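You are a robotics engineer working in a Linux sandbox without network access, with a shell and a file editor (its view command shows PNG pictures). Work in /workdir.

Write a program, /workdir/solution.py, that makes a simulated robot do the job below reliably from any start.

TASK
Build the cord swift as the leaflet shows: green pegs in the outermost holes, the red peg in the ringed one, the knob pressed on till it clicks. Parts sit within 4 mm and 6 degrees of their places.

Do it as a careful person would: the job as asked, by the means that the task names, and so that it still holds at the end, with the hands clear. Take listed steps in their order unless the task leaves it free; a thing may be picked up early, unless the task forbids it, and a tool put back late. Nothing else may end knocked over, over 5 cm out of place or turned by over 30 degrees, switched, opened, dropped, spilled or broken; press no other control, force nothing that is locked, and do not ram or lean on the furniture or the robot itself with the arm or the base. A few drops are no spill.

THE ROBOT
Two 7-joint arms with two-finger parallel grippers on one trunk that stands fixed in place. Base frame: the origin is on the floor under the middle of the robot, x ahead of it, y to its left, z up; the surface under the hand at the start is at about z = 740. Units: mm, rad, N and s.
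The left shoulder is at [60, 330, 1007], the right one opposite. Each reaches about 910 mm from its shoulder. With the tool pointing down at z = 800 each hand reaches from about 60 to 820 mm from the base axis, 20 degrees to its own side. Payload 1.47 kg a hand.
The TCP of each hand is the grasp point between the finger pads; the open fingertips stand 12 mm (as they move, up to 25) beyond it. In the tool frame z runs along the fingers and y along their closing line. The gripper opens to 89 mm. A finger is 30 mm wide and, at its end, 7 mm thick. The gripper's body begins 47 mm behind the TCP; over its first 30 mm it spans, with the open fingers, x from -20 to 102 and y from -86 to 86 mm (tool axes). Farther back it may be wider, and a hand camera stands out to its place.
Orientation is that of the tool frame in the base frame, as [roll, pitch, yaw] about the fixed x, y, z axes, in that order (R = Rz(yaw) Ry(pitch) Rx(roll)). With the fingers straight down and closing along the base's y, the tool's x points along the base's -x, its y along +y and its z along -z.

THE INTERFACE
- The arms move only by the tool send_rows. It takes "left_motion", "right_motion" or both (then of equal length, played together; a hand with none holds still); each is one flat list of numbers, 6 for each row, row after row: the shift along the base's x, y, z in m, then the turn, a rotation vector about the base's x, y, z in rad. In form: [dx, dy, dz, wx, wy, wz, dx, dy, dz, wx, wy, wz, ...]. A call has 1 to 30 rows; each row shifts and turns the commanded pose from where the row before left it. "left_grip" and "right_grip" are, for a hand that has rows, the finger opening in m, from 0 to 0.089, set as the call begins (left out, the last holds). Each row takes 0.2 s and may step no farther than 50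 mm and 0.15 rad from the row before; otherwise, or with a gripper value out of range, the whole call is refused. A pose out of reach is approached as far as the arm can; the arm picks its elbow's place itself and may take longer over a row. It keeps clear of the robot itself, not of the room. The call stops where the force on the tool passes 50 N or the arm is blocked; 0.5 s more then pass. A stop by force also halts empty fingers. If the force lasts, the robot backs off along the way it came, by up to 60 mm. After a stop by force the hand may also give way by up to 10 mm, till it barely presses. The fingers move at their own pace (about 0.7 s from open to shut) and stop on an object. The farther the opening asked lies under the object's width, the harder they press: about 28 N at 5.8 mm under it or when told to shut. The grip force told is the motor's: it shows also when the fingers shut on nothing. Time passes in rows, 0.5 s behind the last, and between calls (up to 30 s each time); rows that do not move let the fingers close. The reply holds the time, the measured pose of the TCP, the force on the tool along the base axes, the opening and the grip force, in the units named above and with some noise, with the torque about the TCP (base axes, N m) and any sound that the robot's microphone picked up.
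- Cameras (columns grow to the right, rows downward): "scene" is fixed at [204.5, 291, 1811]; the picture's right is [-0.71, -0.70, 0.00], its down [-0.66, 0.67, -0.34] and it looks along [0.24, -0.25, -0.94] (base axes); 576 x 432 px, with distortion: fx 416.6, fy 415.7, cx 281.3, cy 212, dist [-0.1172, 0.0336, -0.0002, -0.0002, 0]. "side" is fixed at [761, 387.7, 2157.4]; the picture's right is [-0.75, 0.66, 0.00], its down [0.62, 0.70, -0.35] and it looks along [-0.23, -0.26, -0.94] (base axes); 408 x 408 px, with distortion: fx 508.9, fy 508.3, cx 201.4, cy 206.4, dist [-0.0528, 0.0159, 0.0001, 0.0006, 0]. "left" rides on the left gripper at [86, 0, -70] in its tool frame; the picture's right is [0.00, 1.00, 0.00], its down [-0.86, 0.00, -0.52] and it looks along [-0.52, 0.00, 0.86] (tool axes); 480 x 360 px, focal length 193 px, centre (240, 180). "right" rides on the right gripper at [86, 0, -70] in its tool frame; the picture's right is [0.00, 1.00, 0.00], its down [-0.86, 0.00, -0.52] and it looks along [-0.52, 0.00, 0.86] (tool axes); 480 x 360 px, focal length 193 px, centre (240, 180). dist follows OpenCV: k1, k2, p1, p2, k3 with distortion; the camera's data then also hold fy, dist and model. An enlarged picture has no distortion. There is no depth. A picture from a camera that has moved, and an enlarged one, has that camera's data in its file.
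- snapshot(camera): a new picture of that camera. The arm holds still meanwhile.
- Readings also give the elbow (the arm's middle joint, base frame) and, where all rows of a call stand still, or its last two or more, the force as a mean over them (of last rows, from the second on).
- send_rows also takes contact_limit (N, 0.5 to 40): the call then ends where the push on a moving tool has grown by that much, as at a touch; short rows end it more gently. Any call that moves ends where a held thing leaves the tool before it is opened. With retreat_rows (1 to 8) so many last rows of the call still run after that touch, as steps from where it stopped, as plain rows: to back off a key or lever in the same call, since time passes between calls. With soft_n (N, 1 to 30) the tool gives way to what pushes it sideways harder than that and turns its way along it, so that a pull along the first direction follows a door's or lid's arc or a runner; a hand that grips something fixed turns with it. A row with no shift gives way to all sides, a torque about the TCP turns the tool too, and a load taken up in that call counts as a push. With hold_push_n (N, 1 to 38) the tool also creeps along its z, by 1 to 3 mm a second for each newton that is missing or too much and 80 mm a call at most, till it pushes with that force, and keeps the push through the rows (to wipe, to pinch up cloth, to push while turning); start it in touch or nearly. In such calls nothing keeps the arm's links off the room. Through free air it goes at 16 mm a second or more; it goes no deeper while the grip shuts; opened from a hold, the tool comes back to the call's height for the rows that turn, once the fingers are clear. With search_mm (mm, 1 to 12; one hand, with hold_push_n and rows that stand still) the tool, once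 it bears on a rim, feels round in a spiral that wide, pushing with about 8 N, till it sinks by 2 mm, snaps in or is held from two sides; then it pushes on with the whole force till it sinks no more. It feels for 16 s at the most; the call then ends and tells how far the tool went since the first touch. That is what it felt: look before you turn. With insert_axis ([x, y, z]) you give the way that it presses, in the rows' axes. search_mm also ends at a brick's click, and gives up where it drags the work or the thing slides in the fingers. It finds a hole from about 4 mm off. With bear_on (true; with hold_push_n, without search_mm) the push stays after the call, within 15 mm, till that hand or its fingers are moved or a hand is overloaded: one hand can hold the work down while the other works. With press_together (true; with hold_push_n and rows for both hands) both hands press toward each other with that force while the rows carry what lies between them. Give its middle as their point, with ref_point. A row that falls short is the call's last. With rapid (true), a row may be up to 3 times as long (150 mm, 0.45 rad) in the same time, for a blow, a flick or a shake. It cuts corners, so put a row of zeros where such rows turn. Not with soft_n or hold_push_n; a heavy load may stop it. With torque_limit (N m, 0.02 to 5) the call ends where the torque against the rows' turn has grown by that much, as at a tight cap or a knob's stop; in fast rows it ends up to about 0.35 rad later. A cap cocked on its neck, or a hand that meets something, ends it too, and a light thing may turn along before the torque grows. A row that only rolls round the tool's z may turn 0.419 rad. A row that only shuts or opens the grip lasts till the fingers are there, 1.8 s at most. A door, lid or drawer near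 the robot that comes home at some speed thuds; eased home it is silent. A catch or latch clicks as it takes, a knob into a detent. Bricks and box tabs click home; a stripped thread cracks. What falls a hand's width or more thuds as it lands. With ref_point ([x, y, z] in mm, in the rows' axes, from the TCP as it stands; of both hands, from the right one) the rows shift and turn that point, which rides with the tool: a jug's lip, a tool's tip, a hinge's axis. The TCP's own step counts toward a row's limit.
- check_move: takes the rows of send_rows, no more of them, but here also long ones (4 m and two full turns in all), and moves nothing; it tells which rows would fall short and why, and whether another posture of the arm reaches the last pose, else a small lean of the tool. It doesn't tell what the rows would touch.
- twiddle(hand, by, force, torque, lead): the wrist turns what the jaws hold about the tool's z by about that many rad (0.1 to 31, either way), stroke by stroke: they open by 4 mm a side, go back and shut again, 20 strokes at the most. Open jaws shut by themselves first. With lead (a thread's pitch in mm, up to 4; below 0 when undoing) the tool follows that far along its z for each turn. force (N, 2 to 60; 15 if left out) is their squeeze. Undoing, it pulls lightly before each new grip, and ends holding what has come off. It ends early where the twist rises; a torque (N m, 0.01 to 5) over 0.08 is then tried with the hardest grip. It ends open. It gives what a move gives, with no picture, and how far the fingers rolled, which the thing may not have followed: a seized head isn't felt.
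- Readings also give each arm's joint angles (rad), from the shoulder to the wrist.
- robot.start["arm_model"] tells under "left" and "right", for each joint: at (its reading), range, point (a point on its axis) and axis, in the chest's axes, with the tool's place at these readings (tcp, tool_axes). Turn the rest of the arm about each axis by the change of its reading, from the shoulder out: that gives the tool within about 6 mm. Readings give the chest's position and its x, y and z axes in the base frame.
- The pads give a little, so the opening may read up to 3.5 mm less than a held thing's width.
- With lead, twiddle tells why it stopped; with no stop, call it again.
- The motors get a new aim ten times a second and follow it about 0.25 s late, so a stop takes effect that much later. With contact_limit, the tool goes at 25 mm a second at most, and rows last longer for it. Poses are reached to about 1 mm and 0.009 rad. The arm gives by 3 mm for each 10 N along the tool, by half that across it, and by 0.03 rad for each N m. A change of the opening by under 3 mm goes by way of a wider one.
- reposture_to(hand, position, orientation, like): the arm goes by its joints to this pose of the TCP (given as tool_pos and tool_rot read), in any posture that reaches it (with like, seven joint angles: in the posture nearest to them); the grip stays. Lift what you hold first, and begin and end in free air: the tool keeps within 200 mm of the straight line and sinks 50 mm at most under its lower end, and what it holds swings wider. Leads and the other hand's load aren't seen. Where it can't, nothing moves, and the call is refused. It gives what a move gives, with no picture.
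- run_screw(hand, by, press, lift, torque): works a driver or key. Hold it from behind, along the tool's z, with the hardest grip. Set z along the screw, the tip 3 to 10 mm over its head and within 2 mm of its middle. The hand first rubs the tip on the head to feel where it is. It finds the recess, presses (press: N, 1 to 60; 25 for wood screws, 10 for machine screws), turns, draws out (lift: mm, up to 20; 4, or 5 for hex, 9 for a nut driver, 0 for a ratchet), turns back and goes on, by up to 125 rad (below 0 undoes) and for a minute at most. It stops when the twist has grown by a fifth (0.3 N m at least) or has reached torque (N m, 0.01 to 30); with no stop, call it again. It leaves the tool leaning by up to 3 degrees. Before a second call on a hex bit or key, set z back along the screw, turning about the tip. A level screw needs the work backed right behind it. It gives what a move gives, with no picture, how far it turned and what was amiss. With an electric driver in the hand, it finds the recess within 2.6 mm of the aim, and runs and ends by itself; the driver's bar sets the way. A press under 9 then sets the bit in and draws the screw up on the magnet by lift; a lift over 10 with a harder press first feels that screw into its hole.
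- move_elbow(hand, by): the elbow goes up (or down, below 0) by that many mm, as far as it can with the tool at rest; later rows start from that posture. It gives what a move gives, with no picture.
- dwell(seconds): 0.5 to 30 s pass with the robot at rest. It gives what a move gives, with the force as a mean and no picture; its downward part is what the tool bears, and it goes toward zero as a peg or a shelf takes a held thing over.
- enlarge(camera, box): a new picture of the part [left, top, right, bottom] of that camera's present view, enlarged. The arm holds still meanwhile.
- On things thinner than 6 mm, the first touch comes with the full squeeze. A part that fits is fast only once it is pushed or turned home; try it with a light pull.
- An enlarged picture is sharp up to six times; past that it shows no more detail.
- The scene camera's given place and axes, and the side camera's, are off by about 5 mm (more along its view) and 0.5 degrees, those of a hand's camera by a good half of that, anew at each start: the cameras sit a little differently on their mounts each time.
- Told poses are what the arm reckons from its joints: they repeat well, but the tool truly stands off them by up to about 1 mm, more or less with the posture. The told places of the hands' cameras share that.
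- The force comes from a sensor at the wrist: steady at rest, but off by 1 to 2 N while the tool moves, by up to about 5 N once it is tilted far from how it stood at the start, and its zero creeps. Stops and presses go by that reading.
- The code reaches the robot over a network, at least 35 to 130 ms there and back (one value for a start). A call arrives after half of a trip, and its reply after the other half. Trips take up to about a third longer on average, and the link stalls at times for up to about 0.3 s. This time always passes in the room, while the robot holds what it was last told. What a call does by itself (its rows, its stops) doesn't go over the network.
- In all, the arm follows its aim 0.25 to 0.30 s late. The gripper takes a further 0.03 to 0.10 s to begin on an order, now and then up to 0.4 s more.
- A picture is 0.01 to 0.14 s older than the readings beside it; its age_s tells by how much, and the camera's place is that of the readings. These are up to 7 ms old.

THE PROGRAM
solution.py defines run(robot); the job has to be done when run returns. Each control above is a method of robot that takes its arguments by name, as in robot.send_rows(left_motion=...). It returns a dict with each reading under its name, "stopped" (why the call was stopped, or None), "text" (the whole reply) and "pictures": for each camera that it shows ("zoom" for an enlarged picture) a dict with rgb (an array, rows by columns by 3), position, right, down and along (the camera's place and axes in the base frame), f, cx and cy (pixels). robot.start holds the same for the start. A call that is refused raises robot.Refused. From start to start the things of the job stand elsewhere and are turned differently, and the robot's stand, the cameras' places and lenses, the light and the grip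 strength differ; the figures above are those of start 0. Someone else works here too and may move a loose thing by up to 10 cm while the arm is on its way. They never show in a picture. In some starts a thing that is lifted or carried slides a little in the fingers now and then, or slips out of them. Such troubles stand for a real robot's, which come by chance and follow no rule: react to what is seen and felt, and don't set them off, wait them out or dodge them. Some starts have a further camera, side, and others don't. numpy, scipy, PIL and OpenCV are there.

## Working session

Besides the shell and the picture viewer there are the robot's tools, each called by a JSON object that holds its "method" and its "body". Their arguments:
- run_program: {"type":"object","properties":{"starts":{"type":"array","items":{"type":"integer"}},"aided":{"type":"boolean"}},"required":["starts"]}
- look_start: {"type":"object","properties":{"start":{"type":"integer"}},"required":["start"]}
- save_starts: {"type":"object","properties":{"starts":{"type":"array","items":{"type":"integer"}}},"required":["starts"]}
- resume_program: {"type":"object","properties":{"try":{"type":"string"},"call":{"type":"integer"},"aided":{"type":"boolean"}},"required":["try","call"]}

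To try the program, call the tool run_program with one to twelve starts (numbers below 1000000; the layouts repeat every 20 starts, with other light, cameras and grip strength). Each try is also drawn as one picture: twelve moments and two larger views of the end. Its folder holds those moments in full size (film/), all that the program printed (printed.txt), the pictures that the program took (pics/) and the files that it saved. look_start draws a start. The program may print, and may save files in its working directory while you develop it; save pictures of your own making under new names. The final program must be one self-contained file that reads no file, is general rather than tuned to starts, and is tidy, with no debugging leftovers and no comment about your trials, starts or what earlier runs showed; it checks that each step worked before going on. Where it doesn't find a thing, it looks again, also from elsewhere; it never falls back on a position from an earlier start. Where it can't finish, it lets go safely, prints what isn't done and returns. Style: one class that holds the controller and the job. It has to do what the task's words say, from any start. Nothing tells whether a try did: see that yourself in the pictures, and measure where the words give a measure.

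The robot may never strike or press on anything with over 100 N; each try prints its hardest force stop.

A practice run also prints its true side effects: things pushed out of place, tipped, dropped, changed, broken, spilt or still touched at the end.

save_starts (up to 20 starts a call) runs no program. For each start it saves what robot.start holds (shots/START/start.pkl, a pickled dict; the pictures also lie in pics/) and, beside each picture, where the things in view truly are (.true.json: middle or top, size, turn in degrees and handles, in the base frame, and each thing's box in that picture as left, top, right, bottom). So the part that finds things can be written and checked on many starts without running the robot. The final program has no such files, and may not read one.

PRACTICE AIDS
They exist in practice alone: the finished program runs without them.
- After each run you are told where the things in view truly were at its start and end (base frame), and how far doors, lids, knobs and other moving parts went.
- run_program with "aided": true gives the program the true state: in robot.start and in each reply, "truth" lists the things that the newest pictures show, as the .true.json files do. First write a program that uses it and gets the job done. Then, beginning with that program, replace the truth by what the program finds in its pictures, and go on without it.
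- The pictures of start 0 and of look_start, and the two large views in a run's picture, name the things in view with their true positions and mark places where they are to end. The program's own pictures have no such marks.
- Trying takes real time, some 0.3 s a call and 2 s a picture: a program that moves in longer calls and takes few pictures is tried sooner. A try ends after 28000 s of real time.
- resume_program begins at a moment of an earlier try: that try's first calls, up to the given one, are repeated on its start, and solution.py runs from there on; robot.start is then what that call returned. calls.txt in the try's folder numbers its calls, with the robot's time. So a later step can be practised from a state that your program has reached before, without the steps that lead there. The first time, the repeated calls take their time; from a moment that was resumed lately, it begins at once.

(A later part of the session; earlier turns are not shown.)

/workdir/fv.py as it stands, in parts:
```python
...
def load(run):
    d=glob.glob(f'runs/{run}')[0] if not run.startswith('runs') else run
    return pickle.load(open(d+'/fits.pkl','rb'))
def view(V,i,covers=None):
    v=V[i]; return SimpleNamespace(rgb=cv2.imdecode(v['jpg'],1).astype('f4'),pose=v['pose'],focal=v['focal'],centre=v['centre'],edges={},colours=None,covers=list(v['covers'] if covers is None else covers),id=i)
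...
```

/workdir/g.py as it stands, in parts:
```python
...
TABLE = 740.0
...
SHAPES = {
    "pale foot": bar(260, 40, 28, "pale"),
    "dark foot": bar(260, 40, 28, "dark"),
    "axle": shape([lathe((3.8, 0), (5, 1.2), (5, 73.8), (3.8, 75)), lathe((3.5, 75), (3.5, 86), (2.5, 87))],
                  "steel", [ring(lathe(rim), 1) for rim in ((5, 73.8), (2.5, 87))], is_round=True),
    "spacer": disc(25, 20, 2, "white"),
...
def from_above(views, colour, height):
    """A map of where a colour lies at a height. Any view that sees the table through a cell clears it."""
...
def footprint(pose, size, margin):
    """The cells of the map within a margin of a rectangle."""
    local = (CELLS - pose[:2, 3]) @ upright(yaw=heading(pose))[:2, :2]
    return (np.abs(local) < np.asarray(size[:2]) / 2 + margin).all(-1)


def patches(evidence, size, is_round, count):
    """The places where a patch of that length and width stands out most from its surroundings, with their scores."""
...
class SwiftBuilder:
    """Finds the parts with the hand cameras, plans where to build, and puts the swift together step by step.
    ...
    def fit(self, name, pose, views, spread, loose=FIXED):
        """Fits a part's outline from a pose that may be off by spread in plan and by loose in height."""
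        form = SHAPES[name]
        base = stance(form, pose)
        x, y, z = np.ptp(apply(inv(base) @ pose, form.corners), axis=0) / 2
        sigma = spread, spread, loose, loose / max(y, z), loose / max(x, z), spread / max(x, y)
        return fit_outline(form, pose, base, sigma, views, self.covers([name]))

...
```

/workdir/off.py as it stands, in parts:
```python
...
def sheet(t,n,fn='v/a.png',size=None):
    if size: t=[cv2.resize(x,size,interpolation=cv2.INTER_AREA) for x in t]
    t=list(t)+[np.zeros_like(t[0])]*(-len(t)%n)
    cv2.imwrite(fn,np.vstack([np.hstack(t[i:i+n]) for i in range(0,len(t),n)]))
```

```bash
cd /workdir && for f in runs/0[012]*/log.txt; do if grep -q "TAKE green peg 1\|TAKE.*green" $f; then echo -n "$(grep -c "snap" runs/$(basename $(dirname $f))/calls.txt 2>/dev/null)/$(grep -c 'heard.*snap' $f) "; fi; done; echo; ls runs/023_start116; grep -h "TEXT" runs/023_start116/log.txt | head; cat fv.py q5.py
```

```text
32/1 34/1 46/1 60/1 48/1 48/1 49/1 48/1 48/1 55/1 67/1 51/1 54/1 67/1 60/1 64/1 89/1 /1 /1 224/1 92/1 141/1 /1 109/1 /1 196/0 75/1 109/0 78/1 92/1 166/1 75/1 
calls.txt
film
film.png
fits.pkl
log.txt
pics
printed.txt
solution.py
# view fits: python fv.py RUN idx...
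import sys,pickle,glob,numpy as np,cv2
from types import SimpleNamespace
import g as G, off
def load(run):
    d=glob.glob(f'runs/{run}')[0] if not run.startswith('runs') else run
    return pickle.load(open(d+'/fits.pkl','rb'))
def view(V,i,covers=None):
    v=V[i]; return SimpleNamespace(rgb=cv2.imdecode(v['jpg'],1).astype('f4'),pose=v['pose'],focal=v['focal'],centre=v['centre'],edges={},colours=None,covers=list(v['covers'] if covers is None else covers),id=i)
if __name__=='__main__':
    V,F,S=load(sys.argv[1]); T=[]
    for k in map(int,sys.argv[2:]):
        f=F[k]
        for i,c in f['views'][:6 if len(sys.argv)==3 else 2]:
            v=view(V,i,c); im=off.draw(G,v,[(f['form'] or G.SHAPES[f['name']],f['out'],f['covers'])],k=2)
            cv2.putText(im,f"{k} {f['name']} {f['share']:.2f}",(5,25),0,.8,(0,255,255),2); T.append(cv2.resize(im,(480,360),interpolation=cv2.INTER_AREA))
    off.sheet(T,min(len(T),4 if len(T)>6 else 2 if len(T)<5 else 3))
# replay searches offline: python q5.py RUN [SNAP]
import fv,sys,numpy as np,g as G,off,time,cv2
from g import *
np.set_printoptions(precision=2,suppress=True,linewidth=200)
V,F,S=fv.load(sys.argv[1])
for k,s in enumerate(S):
    n=s['tag']
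    if n=='survey' or (len(sys.argv)>2 and k!=int(sys.argv[2])): continue
    form=SHAPES[n]; vs=[fv.view(V,i) for i in s['views']]; things=[(SHAPES[k],p) for k,p in s['pose'].items() if k!=n]
    if 'dark arm' in s['pose'] and n!='dark arm': things.append((RING,s['pose']['dark arm']@upright(80,0,20)))
    show=lambda r:((r[0]@form.middle)[:3,3].round().astype(int).tolist(),round(np.degrees(lean(r[0]))),round(float(r[1]),2))
    t=time.time(); r=hunt(form,vs,s['table'],things,spots(s['table'],15,[0])[:,:3,3]); t=time.time()-t
    r2=hunt(form,vs,s['table'],things+[(form,r[0])],spots(s['table'],15,[0])[:,:3,3])
    cl=[fv.view(V,i) for i in range(s['view'],min(len(V),s['view']+2*len(vs))) if V[i]['focal']>200]
    c=hunt(form,cl,s['table'],things,np.array([[*(r[0]@form.middle)[:2,3],TABLE]])) if cl else r
    tr=[(t['centre'],t['tilt']) for v in s['views'] for t in V[v]['truth'] or [] if n.split()[0] in t['name'] and n.rstrip(' 1234').split()[-1] in t['name'] and (n[0]!='g' or t['tilt']>8)][-1:]
    print(k,n,round(t,1),show(r),show(r2),'close',show(c),'truth',tr)
    if len(sys.argv)>2:
        T=[]
        for v in (cl if len(sys.argv)>3 else vs):
            tr,tl,_=traces(v,form.colour,s['table'],things).transpose(2,0,1); im=v.rgb[:,:,::-1]*.6; im[...,2]+=100*tr.clip(0,1); im[...,0]+=160*(tl<.5); T.append(im.clip(0,255).astype('u1'))
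        off.sheet(T,4,size=(400,300))
```

```bash
cd /workdir && cat > q6.py <<'E'
# close views of a search: python q6.py RUN SNAP
import fv,sys,numpy as np,off,cv2
V,F,S=fv.load(sys.argv[1]); T=[]
for k in map(int,sys.argv[2:]):
    s=S[k]
    T+=[cv2.imdecode(V[i]['jpg'],1)[:,:,::-1].copy() for i in range(s['view'],min(len(V),s['view']+16)) if V[i]['focal']>200]
off.sheet(T,4,size=(360,270))
E
python q6.py 023_start185 13 9; cat off.py | head -40
```

```text
# offline helpers: load survey views with calibration
import pickle,glob,sys,numpy as np,cv2
from types import SimpleNamespace
from scipy.spatial.transform import Rotation
from lay import things
def told(p):
    T=np.eye(4); R=np.c_[p['right'],p['down'],p['along']]; T[:3,:3]=Rotation.from_matrix(R).as_matrix(); T[:3,3]=p['position']; return T
def tool(st,h):
    T=np.eye(4);T[:3,3]=st[h+'_tool_pos']; T[:3,:3]=Rotation.from_euler('xyz',st[h+'_tool_rot']).as_matrix(); return T
def mkview(G,e,fix=np.eye(4)):
    p=e['pic']; T=tool(e['state'],e['hand'])
    return SimpleNamespace(rgb=p['rgb'].astype('f4'),pose=told(p)@fix,focal=p['f'],centre=np.array([p['cx'],p['cy']])-.5,edges={},colours=None,covers=[(T,G.gripper_solids(e['state'][e['hand']+'_width']))],tool=T)
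def calib(G,E):
    V=[mkview(G,e) for e in E]; T=V[0].tool
    for v in V: v.covers=[]
    B=T@G.frame((86,0,-70))@G.frame(turn=(0,-.8,0))@G.frame((0,0,100))
    Q=T
    for sg in ([4,4,5,1e-4,1e-4,1e-4],[1,1,1,.005,.005,.005]):
        Q,q=G.fit_outline(G.open_fingers(),Q,B,sg,V,[(T,[G.box((-20,20),(s*36,s*64),(-60,-20)) for s in(1,-1)])])
    C=V[0].pose
    return G.inv(C)@T@G.inv(Q)@C,q
def logs(s): return pickle.load(open((glob.glob(f'runs/008_start{s}/log.pkl')+glob.glob(f'runs/010_start{s}/log.pkl'))[0],'rb'))
def survey(G,s):
    L=logs(s)
    try: F=pickle.load(open(f'v/fix{s}.pkl','rb'))
    except Exception:
        F={}
        for h in('left','right'):
            F[h],q=calib(G,[e for e in L if e['hand']==h and e['tag'][0]=='f']); print(s,h,round(q,2),F[h][:3,3].round(1))
        pickle.dump(F,open(f'v/fix{s}.pkl','wb'))
    return [mkview(G,e,F[e['hand']]) for e in L if e['tag'][0]=='s']
NAMES={'pale swift foot':'pale foot','dark swift foot':'dark foot','pale swift arm':'pale arm','dark swift arm':'dark arm','white spacer':'spacer','brass collar':'collar','steel axle':'axle','yellow ball knob':'knob','short red peg':'red peg','peg block':'block','cord swift leaflet':'leaflet'}
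def truth(G,s):
    out={};k=0
    for t in sorted(things(s),key=lambda t:t.get('centre',[0])[0]):
        if t['name']=='long green peg': k+=1; n=f'green peg {k}'
        elif t['name'] in NAMES: n=NAMES[t['name']]
        else: continue
        out[n]=G.upright(*t['centre'][:2],t['foot_top_z'][0],np.radians(t['yaw']+(90 if n=='leaflet' else 0)))
    return out
```

View /workdir/v/a.png

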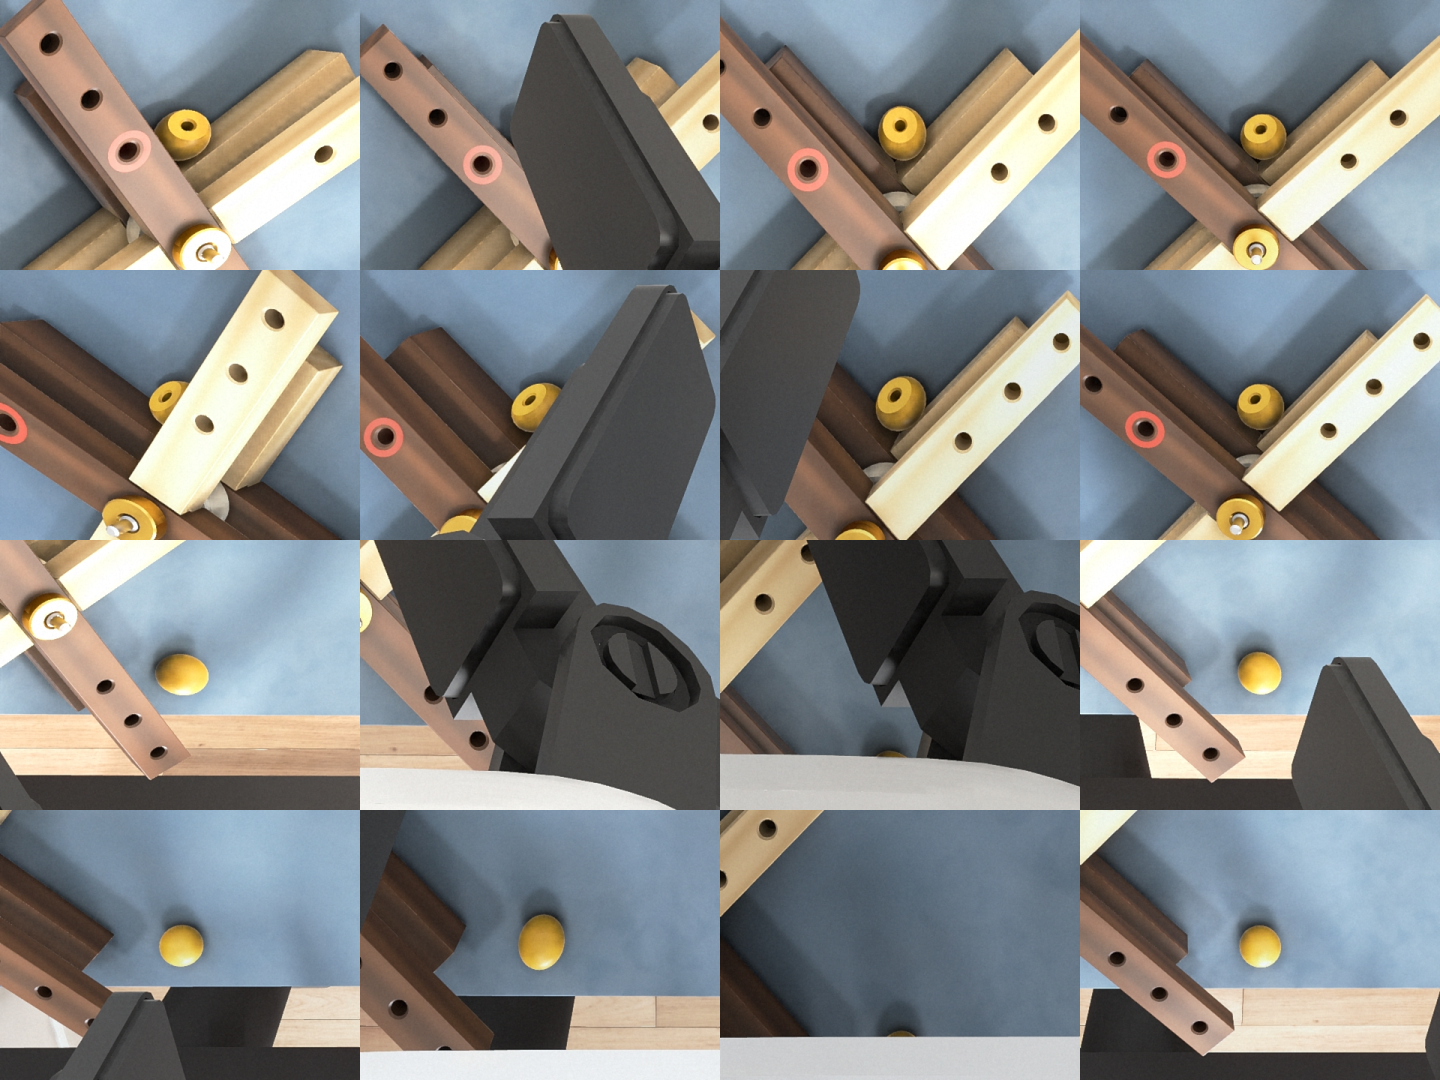

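```bash
cd /workdir && grep -A7 "^SURVEY" runs/023_start100/log.txt | grep "SURVEY\|collar q\|knob q" | cut -c1-130 | head -50; echo; grep -v "fit#" runs/023_start25/log.txt | grep -B2 -A3 "TROUBLE.*\(met\|free\)" | cut -c1-150 | head -50
```

```text
SURVEY #18
SURVEY #179
    fit#73 knob q=0.73 d=[-4.9 -2.6  0. ] r=[ 0. -0. -2.] mid=[ 385.1 -374.6  753.5] yaw=-2.0 lean=0
    fit#74 knob q=0.75 d=[-0.4 -1.8 -0. ] r=[0.  0.  2.7] mid=[ 257.6 -349.8  753.5] yaw=2.7 lean=0
    fit#75 collar q=0.61 d=[0.6 2.9 0. ] r=[-0.  -0.   2.5] mid=[ 252.6 -351.1  745. ] yaw=2.5 lean=0
SURVEY #223
    fit#106 knob q=0.64 d=[-2.2  0.4  0. ] r=[-0. -0. -3.] mid=[ 384.8 -374.6  753.5] yaw=-3.0 lean=0
    fit#107 knob q=0.67 d=[-0.6 -1.7  0. ] r=[ 0.  -0.   2.9] mid=[ 257.4 -349.7  753.5] yaw=2.9 lean=0
    fit#108 collar q=0.59 d=[-0.8 -0.6  0. ] r=[ 0.  -0.  -1.4] mid=[ 251.2 -354.6  745. ] yaw=-1.4 lean=0
SURVEY #267
    fit#140 knob q=0.77 d=[-4.5  0.4  0. ] r=[-0.  -0.  -0.9] mid=[ 385.5 -374.6  753.5] yaw=-0.9 lean=0
    fit#141 knob q=0.83 d=[-0.8 -2.1 -0. ] r=[ 0.  -0.   2.5] mid=[ 257.2 -350.1  753.5] yaw=2.5 lean=0
    fit#142 collar q=0.39 d=[-3.2 -1.2  0. ] r=[ 0.  -0.   3.1] mid=[ 380.8 -379.2  745. ] yaw=3.1 lean=0
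SURVEY #316
    fit#174 knob q=0.71 d=[-4.5 -2.6  0. ] r=[ 0.  -0.  -2.5] mid=[ 385.5 -374.6  753.5] yaw=-2.5 lean=0
    fit#175 knob q=0.71 d=[-0.4 -1.7  0. ] r=[0.  0.  2.3] mid=[ 257.6 -349.7  753.5] yaw=2.3 lean=0
    fit#176 collar q=0.69 d=[ 0.1 -0.1  0. ] r=[-0.  -0.   0.6] mid=[ 252.1 -351.1  745. ] yaw=0.6 lean=0
SURVEY #370
    fit#208 knob q=0.61 d=[-1.5  0.6  0. ] r=[ 0.  -0.  -1.7] mid=[ 385.5 -374.4  753.5] yaw=-1.7 lean=0
    fit#209 knob q=0.88 d=[-1.3 -1.7 -0. ] r=[ 0.  -0.   1.3] mid=[ 268.7 -358.7  753.5] yaw=1.3 lean=0
    fit#210 collar q=0.35 d=[-2.9 -0.8  0. ] r=[0.  0.  1.2] mid=[ 381.1 -378.8  745. ] yaw=1.2 lean=0
SURVEY #492
    fit#312 knob q=0.73 d=[-3.9 -2.2  0. ] r=[ 0.  -0.  -0.5] mid=[ 386.1 -374.2  753.5] yaw=-0.5 lean=0
    fit#313 knob q=0.79 d=[-1.8  0.8 -0. ] r=[ 0.  -0.   2.2] mid=[ 268.2 -359.2  753.5] yaw=2.2 lean=0
    fit#314 collar q=0.67 d=[0.1 2.7 0. ] r=[ 0.  -0.  -0.9] mid=[ 264.1 -360.3  745. ] yaw=-0.9 lean=0
SURVEY #573
    fit#353 knob q=0.73 d=[-2.2  0.1  0. ] r=[-0. -0. -4.] mid=[ 384.8 -374.9  753.5] yaw=-4.0 lean=0
    fit#354 knob q=0.82 d=[1.1 0.6 3.2] r=[-0.5  0.9 -5.1] mid=[ 386.2 -374.3  756.7] yaw=-9.1 lean=1
    fit#355 knob q=0.64 d=[ 1.2 -2.8 -6.5] r=[ 6.8  9.8 -0.7] mid=[460.   45.8 826.7] yaw=45.0 lean=12
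SURVEY #782
    fit#454 knob q=0.57 d=[ 1.5  0.5 -0. ] r=[-0.   0.   0.8] mid=[454.9  43.7 833.5] yaw=-86.4 lean=0

    truth dark swift foot [528.0, 50.0, 773.0] -94.0 19 [740.0, 805.0]
   #146 t=214.8 r p=[526.8  68.2 808.6] F=[ 0.2 -0.3  0.4] w=53.2 {'contact_limit': 4} e=[-0.37 -0.85 16.62] STOP row 8  
TROUBLE RuntimeError('the fingers met something over the dark foot') #146
SURVEY #148
SEARCH dark foot #166 snap 3
    hunt [525.0, 51.0, 754.0] 11 0.67
--
    truth dark swift foot [528.0, 50.0, 773.0] -95.0 19 [740.0, 805.0]
   #223 t=326.6 l p=[525.4  70.6 811.1] F=[ 0.3 -0.3  0.9] w=52.9 {'contact_limit': 4} e=[ 0.42 -0.35 17.63] STOP row 8  
TROUBLE RuntimeError('the fingers met something over the dark foot') #223
SURVEY #225
SEARCH dark foot #243 snap 5
    hunt [530.0, 59.0, 752.0] 1 0.66
--
  FOUND dark foot [528.05  49.76 765.78] [ 0.33 -0.08 -0.94] 160
  missing []
TROUBLE RuntimeError('there is no free place for the dark foot') #269
SURVEY #269
SEARCH dark foot #287 snap 7
    hunt [528.0, 58.0, 754.0] 1 0.67
```

```bash
cd /workdir && grep "SEARCH dark foot\|hunt\|FOUND\|dark foot q\|truth dark swift foot\|TAKE dark foot\|TROUBLE" runs/023_start25/log.txt | awk '/SEARCH dark foot/{f=1} f' | cut -c1-135 | grep -v "lean=\(8\|9\|1[0-9][0-9]\)[0-9]*$" | head -48; python q6.py 023_start25 1 3
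```

```text
SEARCH dark foot #89 snap 1
    hunt [526.0, 58.0, 751.0] 4 0.66
    hunt [526.0, 59.0, 750.0] 1 0.76
    fit#41 dark foot q=0.37 d=[7.3 1.2 5.2] r=[11.3  0.6 -3.4] mid=[524.3  51.8 755.3] yaw=-95.9 lean=11
    fit#45 dark foot q=0.40 d=[8.5 3.3 5.6] r=[15.6  0.1 -3.3] mid=[525.3  50.7 759. ] yaw=-95.9 lean=16
    fit#46 dark foot q=0.40 d=[8.5 3.3 5.6] r=[15.6  0.1 -3.3] mid=[525.3  50.7 759. ] yaw=-95.9 lean=16
    fit#47 dark foot q=0.40 d=[8.5 3.3 5.6] r=[15.6  0.1 -3.3] mid=[525.3  50.7 759. ] yaw=-95.9 lean=16
    fit#48 dark foot q=0.40 d=[8.5 3.3 5.6] r=[15.6  0.1 -3.3] mid=[525.3  50.7 759. ] yaw=-95.9 lean=16
    hunt [532.0, 49.0, 763.0] 7 0.28
    hunt [535.0, 49.0, 760.0] 5 0.45
    fit#49 dark foot q=0.65 d=[ 0.8 -2.2 11.5] r=[18.2 -1.  -1.8] mid=[528.6  49.4 770.7] yaw=-94.7 lean=19
    fit#53 dark foot q=0.50 d=[ 0.2 -3.7 11. ] r=[18.6 -1.8 -2.6] mid=[527.1  49.3 764.2] yaw=-95.6 lean=19
    fit#54 dark foot q=0.50 d=[ 0.2 -3.7 11. ] r=[18.6 -1.8 -2.6] mid=[527.1  49.3 764.2] yaw=-95.6 lean=19
    fit#55 dark foot q=0.50 d=[ 0.2 -3.7 11. ] r=[18.6 -1.8 -2.6] mid=[527.1  49.3 764.2] yaw=-95.6 lean=19
    fit#56 dark foot q=0.50 d=[ 0.2 -3.7 11. ] r=[18.6 -1.8 -2.6] mid=[527.1  49.3 764.2] yaw=-95.6 lean=19
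    truth dark swift foot [528.0, 50.0, 773.0] -94.0 19 [740.0, 805.0]
  FOUND dark foot [528.6   49.35 770.74] [-0.31  0.11  0.94] 19
TAKE dark foot #141 t=186.8 r p=[ 370.5 -314.1 1110.5] F=[ 0.7 -0.4  0.3] w=88.7 cost 10.9 tilt -0.09 yaw 1.52 open 53 at [-20.   0.  2
    truth dark swift foot [528.0, 50.0, 773.0] -94.0 19 [740.0, 805.0]
    fit#57 dark foot q=0.93 d=[1.7 1.1 1.3] r=[-1.7  0.1  0.1] mid=[529.5  47.7 772.5] yaw=-94.5 lean=17
TROUBLE RuntimeError('the fingers met something over the dark foot') #146
    fit#71 dark foot q=0.46 d=[-0.1  2.7  0. ] r=[-0.  0. -2.] mid=[522.3  51.1 754. ] yaw=83.8 lean=0
SEARCH dark foot #166 snap 3
    fit#72 dark foot q=0.68 d=[-0.4 -7.3  6.4] r=[-16.7   0.3   0.1] mid=[525.4  50.4 759.8] yaw=83.9 lean=17
    hunt [525.0, 51.0, 754.0] 11 0.67
    hunt [524.0, 51.0, 750.0] 2 0.77
    fit#73 dark foot q=0.44 d=[-0.4 -5.1  6.7] r=[-16.3  -0.5  -3.5] mid=[525.   50.9 756.4] yaw=83.8 lean=16
    fit#74 dark foot q=0.32 d=[-0.9  5.   7. ] r=[-10.9  -3.   -0.2] mid=[530.4  49.4 757.9] yaw=84.2 lean=79
    fit#77 dark foot q=0.48 d=[-1.4 -6.4  7.2] r=[-17.2   0.9  -3. ] mid=[526.1  50.2 760.6] yaw=84.1 lean=17
    fit#78 dark foot q=0.48 d=[-1.4 -6.4  7.2] r=[-17.2   0.9  -3. ] mid=[526.1  50.2 760.6] yaw=84.1 lean=17
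    fit#79 dark foot q=0.48 d=[-1.4 -6.4  7.2] r=[-17.2   0.9  -3. ] mid=[526.1  50.2 760.6] yaw=84.1 lean=17
    fit#80 dark foot q=0.48 d=[-1.4 -6.4  7.2] r=[-17.2   0.9  -3. ] mid=[526.1  50.2 760.6] yaw=84.1 lean=17
    fit#81 dark foot q=0.48 d=[-0.5 -7.8  6.6] r=[-16.9   0.1   0.2] mid=[525.9  50.2 760. ] yaw=84.0 lean=17
    hunt [536.0, 47.0, 773.0] 6 0.35
    hunt [533.0, 49.0, 768.0] 11 0.51
    fit#82 dark foot q=0.74 d=[0.4 0.2 3.8] r=[-18.9  -1.3  -0.3] mid=[528.8  49.5 770.5] yaw=85.6 lean=20
    fit#83 dark foot q=0.50 d=[-0.1  4.2  0.8] r=[-10.7  -0.4   0.2] mid=[534.1  49.4 774.3] yaw=85.3 lean=79
    fit#86 dark foot q=0.57 d=[0.5 1.8 9.5] r=[-19.1   1.3  -1.3] mid=[527.1  49.9 762.7] yaw=84.2 lean=19
    fit#87 dark foot q=0.57 d=[0.5 1.8 9.5] r=[-19.1   1.3  -1.3] mid=[527.1  49.9 762.7] yaw=84.2 lean=19
    fit#88 dark foot q=0.57 d=[0.5 1.8 9.5] r=[-19.1   1.3  -1.3] mid=[527.1  49.9 762.7] yaw=84.2 lean=19
    fit#89 dark foot q=0.57 d=[0.5 1.8 9.5] r=[-19.1   1.3  -1.3] mid=[527.1  49.9 762.7] yaw=84.2 lean=19
    fit#90 dark foot q=0.56 d=[-0.7 -9.1  8.7] r=[-18.4   0.8   0.5] mid=[526.8  50.1 761.9] yaw=84.2 lean=18
    truth dark swift foot [528.0, 50.0, 773.0] -95.0 19 [740.0, 805.0]
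  FOUND dark foot [528.77  49.48 770.55] [-0.31  0.14  0.94] 20
TAKE dark foot #218 t=297.7 l p=[ 371.   314.3 1109.9] F=[ 0.1 -0.1  0.9] w=88.7 cost 13.3 tilt -0.16 yaw -1.61 open 53 at [19. -0. 31.
    truth dark swift foot [528.0, 50.0, 773.0] -95.0 19 [740.0, 805.0]
    fit#91 dark foot q=0.97 d=[0.4 0.4 1.2] r=[ 1.4 -0.6 -0.5] mid=[528.3  49.8 771.6] yaw=85.3 lean=19
TROUBLE RuntimeError('the fingers met something over the dark foot') #223
```

View /workdir/v/a.png

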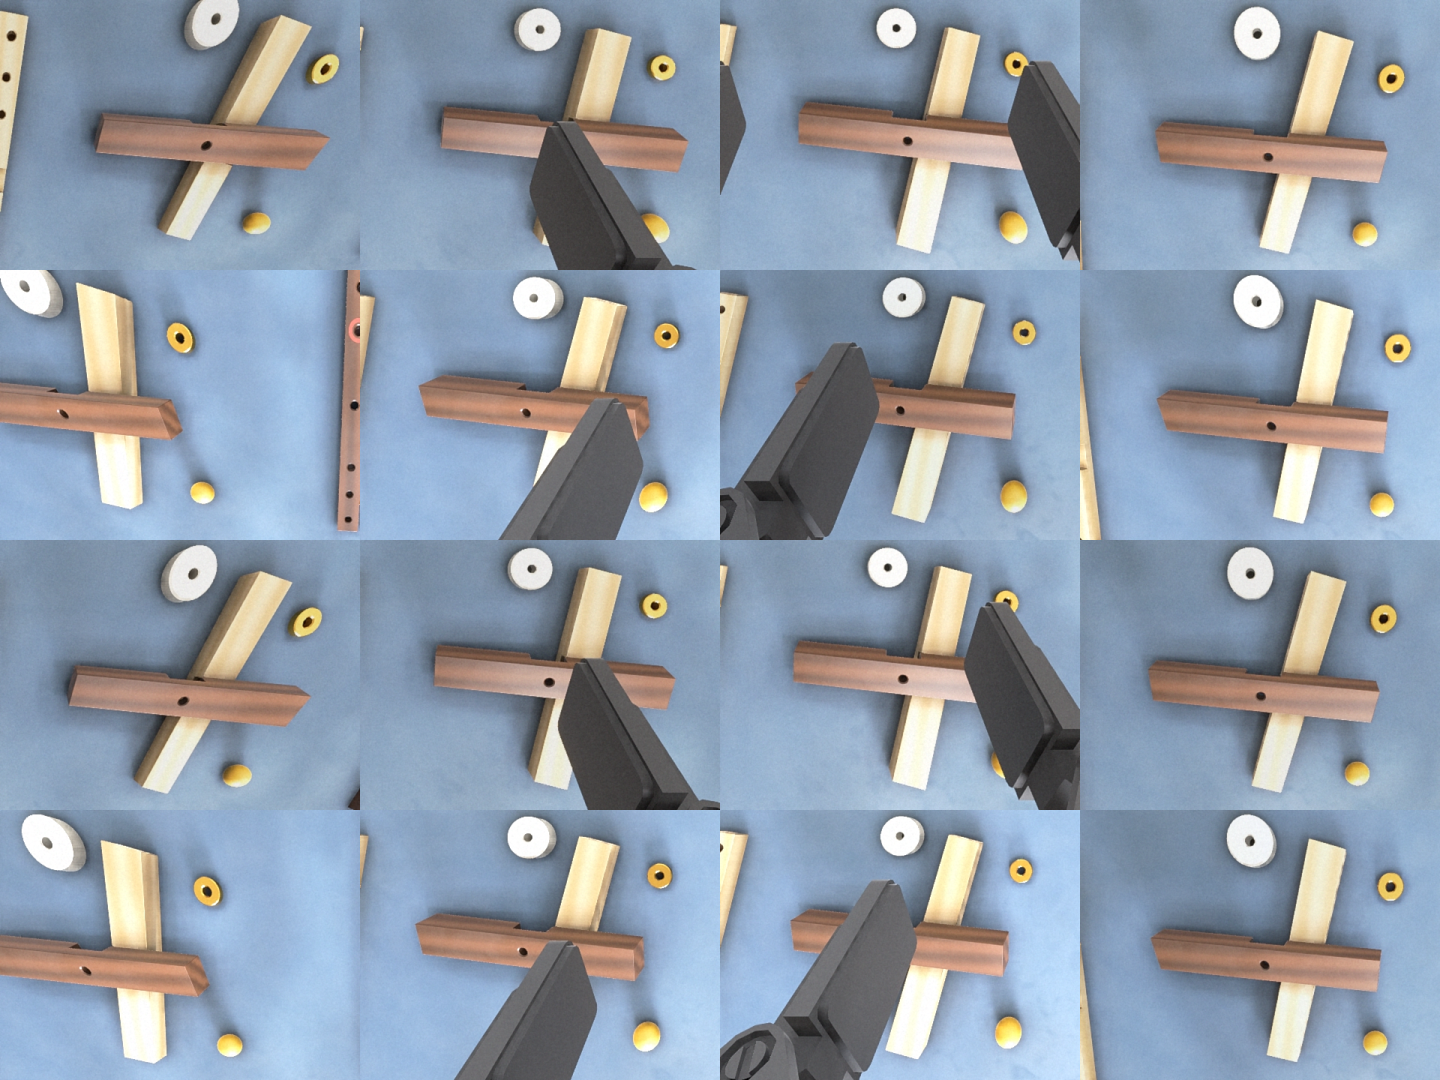

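```bash
cd /workdir && cat > q7.py <<'E'
# replay surveys' find_all, print candidates
import fv,sys,glob,numpy as np,g as G,off
from g import *
for d in sorted(glob.glob('runs/02[3-9]*')+glob.glob('runs/016*')):
    try: V,F,S=fv.load(d)
    except Exception: continue
    if not S: continue
    s=S[0]; vs=[fv.view(V,i) for i in range(s['view']) if V[i]['focal']<200]
    B=SwiftBuilder(SimpleNamespace(start={})); B.table=s['table']
    un=footprint(B.table.pose,B.table.size,0)
    out=[]
    for n in ('pale foot','dark foot','pale arm','dark arm','spacer','collar','knob'):
        form=SHAPES[n]; u=un.copy()
        for k in ('leaflet','block'): u&=~footprint(s['pose'][k],SHAPES[k].size,3)
        ev=from_above(vs,form.colour,TABLE+form.size[2]/2)*u; r={}
        for p,sc in patches(ev,form.size,form.is_round,3):
            if sc>.3:
                p,q=B.fit(n,p,vs,3); ok=n in s['pose'] and norm((p-s['pose'][n])[:2,3])<12
                r[ok]=max(r.get(ok,(0,0)),(sc*q*q,q))
        out.append(' '.join(f'{r.get(k,(0,0))[0]:.2f}'[1:] for k in (True,False)))
    print(d[5:].ljust(13),len(vs),' | '.join(out),flush=True)
E
python q7.py
```

```text
016_start0    8 .30 .07 | .44 .03 | .29 .03 | .43 .04 | .71 .03 | .65 .11 | .55 .24
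016_start11   8 .58 .11 | .76 .07 | .48 .07 | .49 .04 | .67 .09 | .55 .33 | .70 .19
016_start2    8 .37 .08 | .66 .11 | .32 .04 | .41 .07 | .49 .09 | .38 .08 | .40 .40
016_start3    8 .30 .05 | .49 .12 | .26 .02 | .35 .11 | .39 .02 | .42 .13 | .48 .48
016_start7    8 .41 .09 | .50 .07 | .31 .04 | .41 .02 | .63 .04 | .50 .09 | .41 .39
023_start100  8 .19 .07 | .26 .07 | .18 .03 | .26 .03 | .42 .03 | .26 .09 | .40 .34
023_start109  8 .58 .10 | .72 .06 | .48 .02 | .57 .07 | .80 .00 | .56 .14 | .73 .29
023_start116  8 .34 .07 | .70 .07 | .34 .02 | .36 .07 | .56 .04 | .46 .10 | .36 .41
023_start126  8 .26 .05 | .35 .12 | .23 .06 | .39 .09 | .54 .06 | .45 .14 | .54 .32
023_start185  8 .49 .07 | .60 .07 | .38 .04 | .49 .03 | .77 .02 | .57 .09 | .62 .39
023_start187  8 .38 .10 | .62 .11 | .38 .04 | .38 .02 | .59 .04 | .62 .11 | .61 .39
023_start25   8 .46 .09 | .64 .08 | .31 .06 | .49 .04 | .67 .03 | .52 .08 | .70 .34
023_start47   8 .22 .08 | .27 .09 | .20 .03 | .29 .04 | .25 .02 | .23 .07 | .21 .41
```

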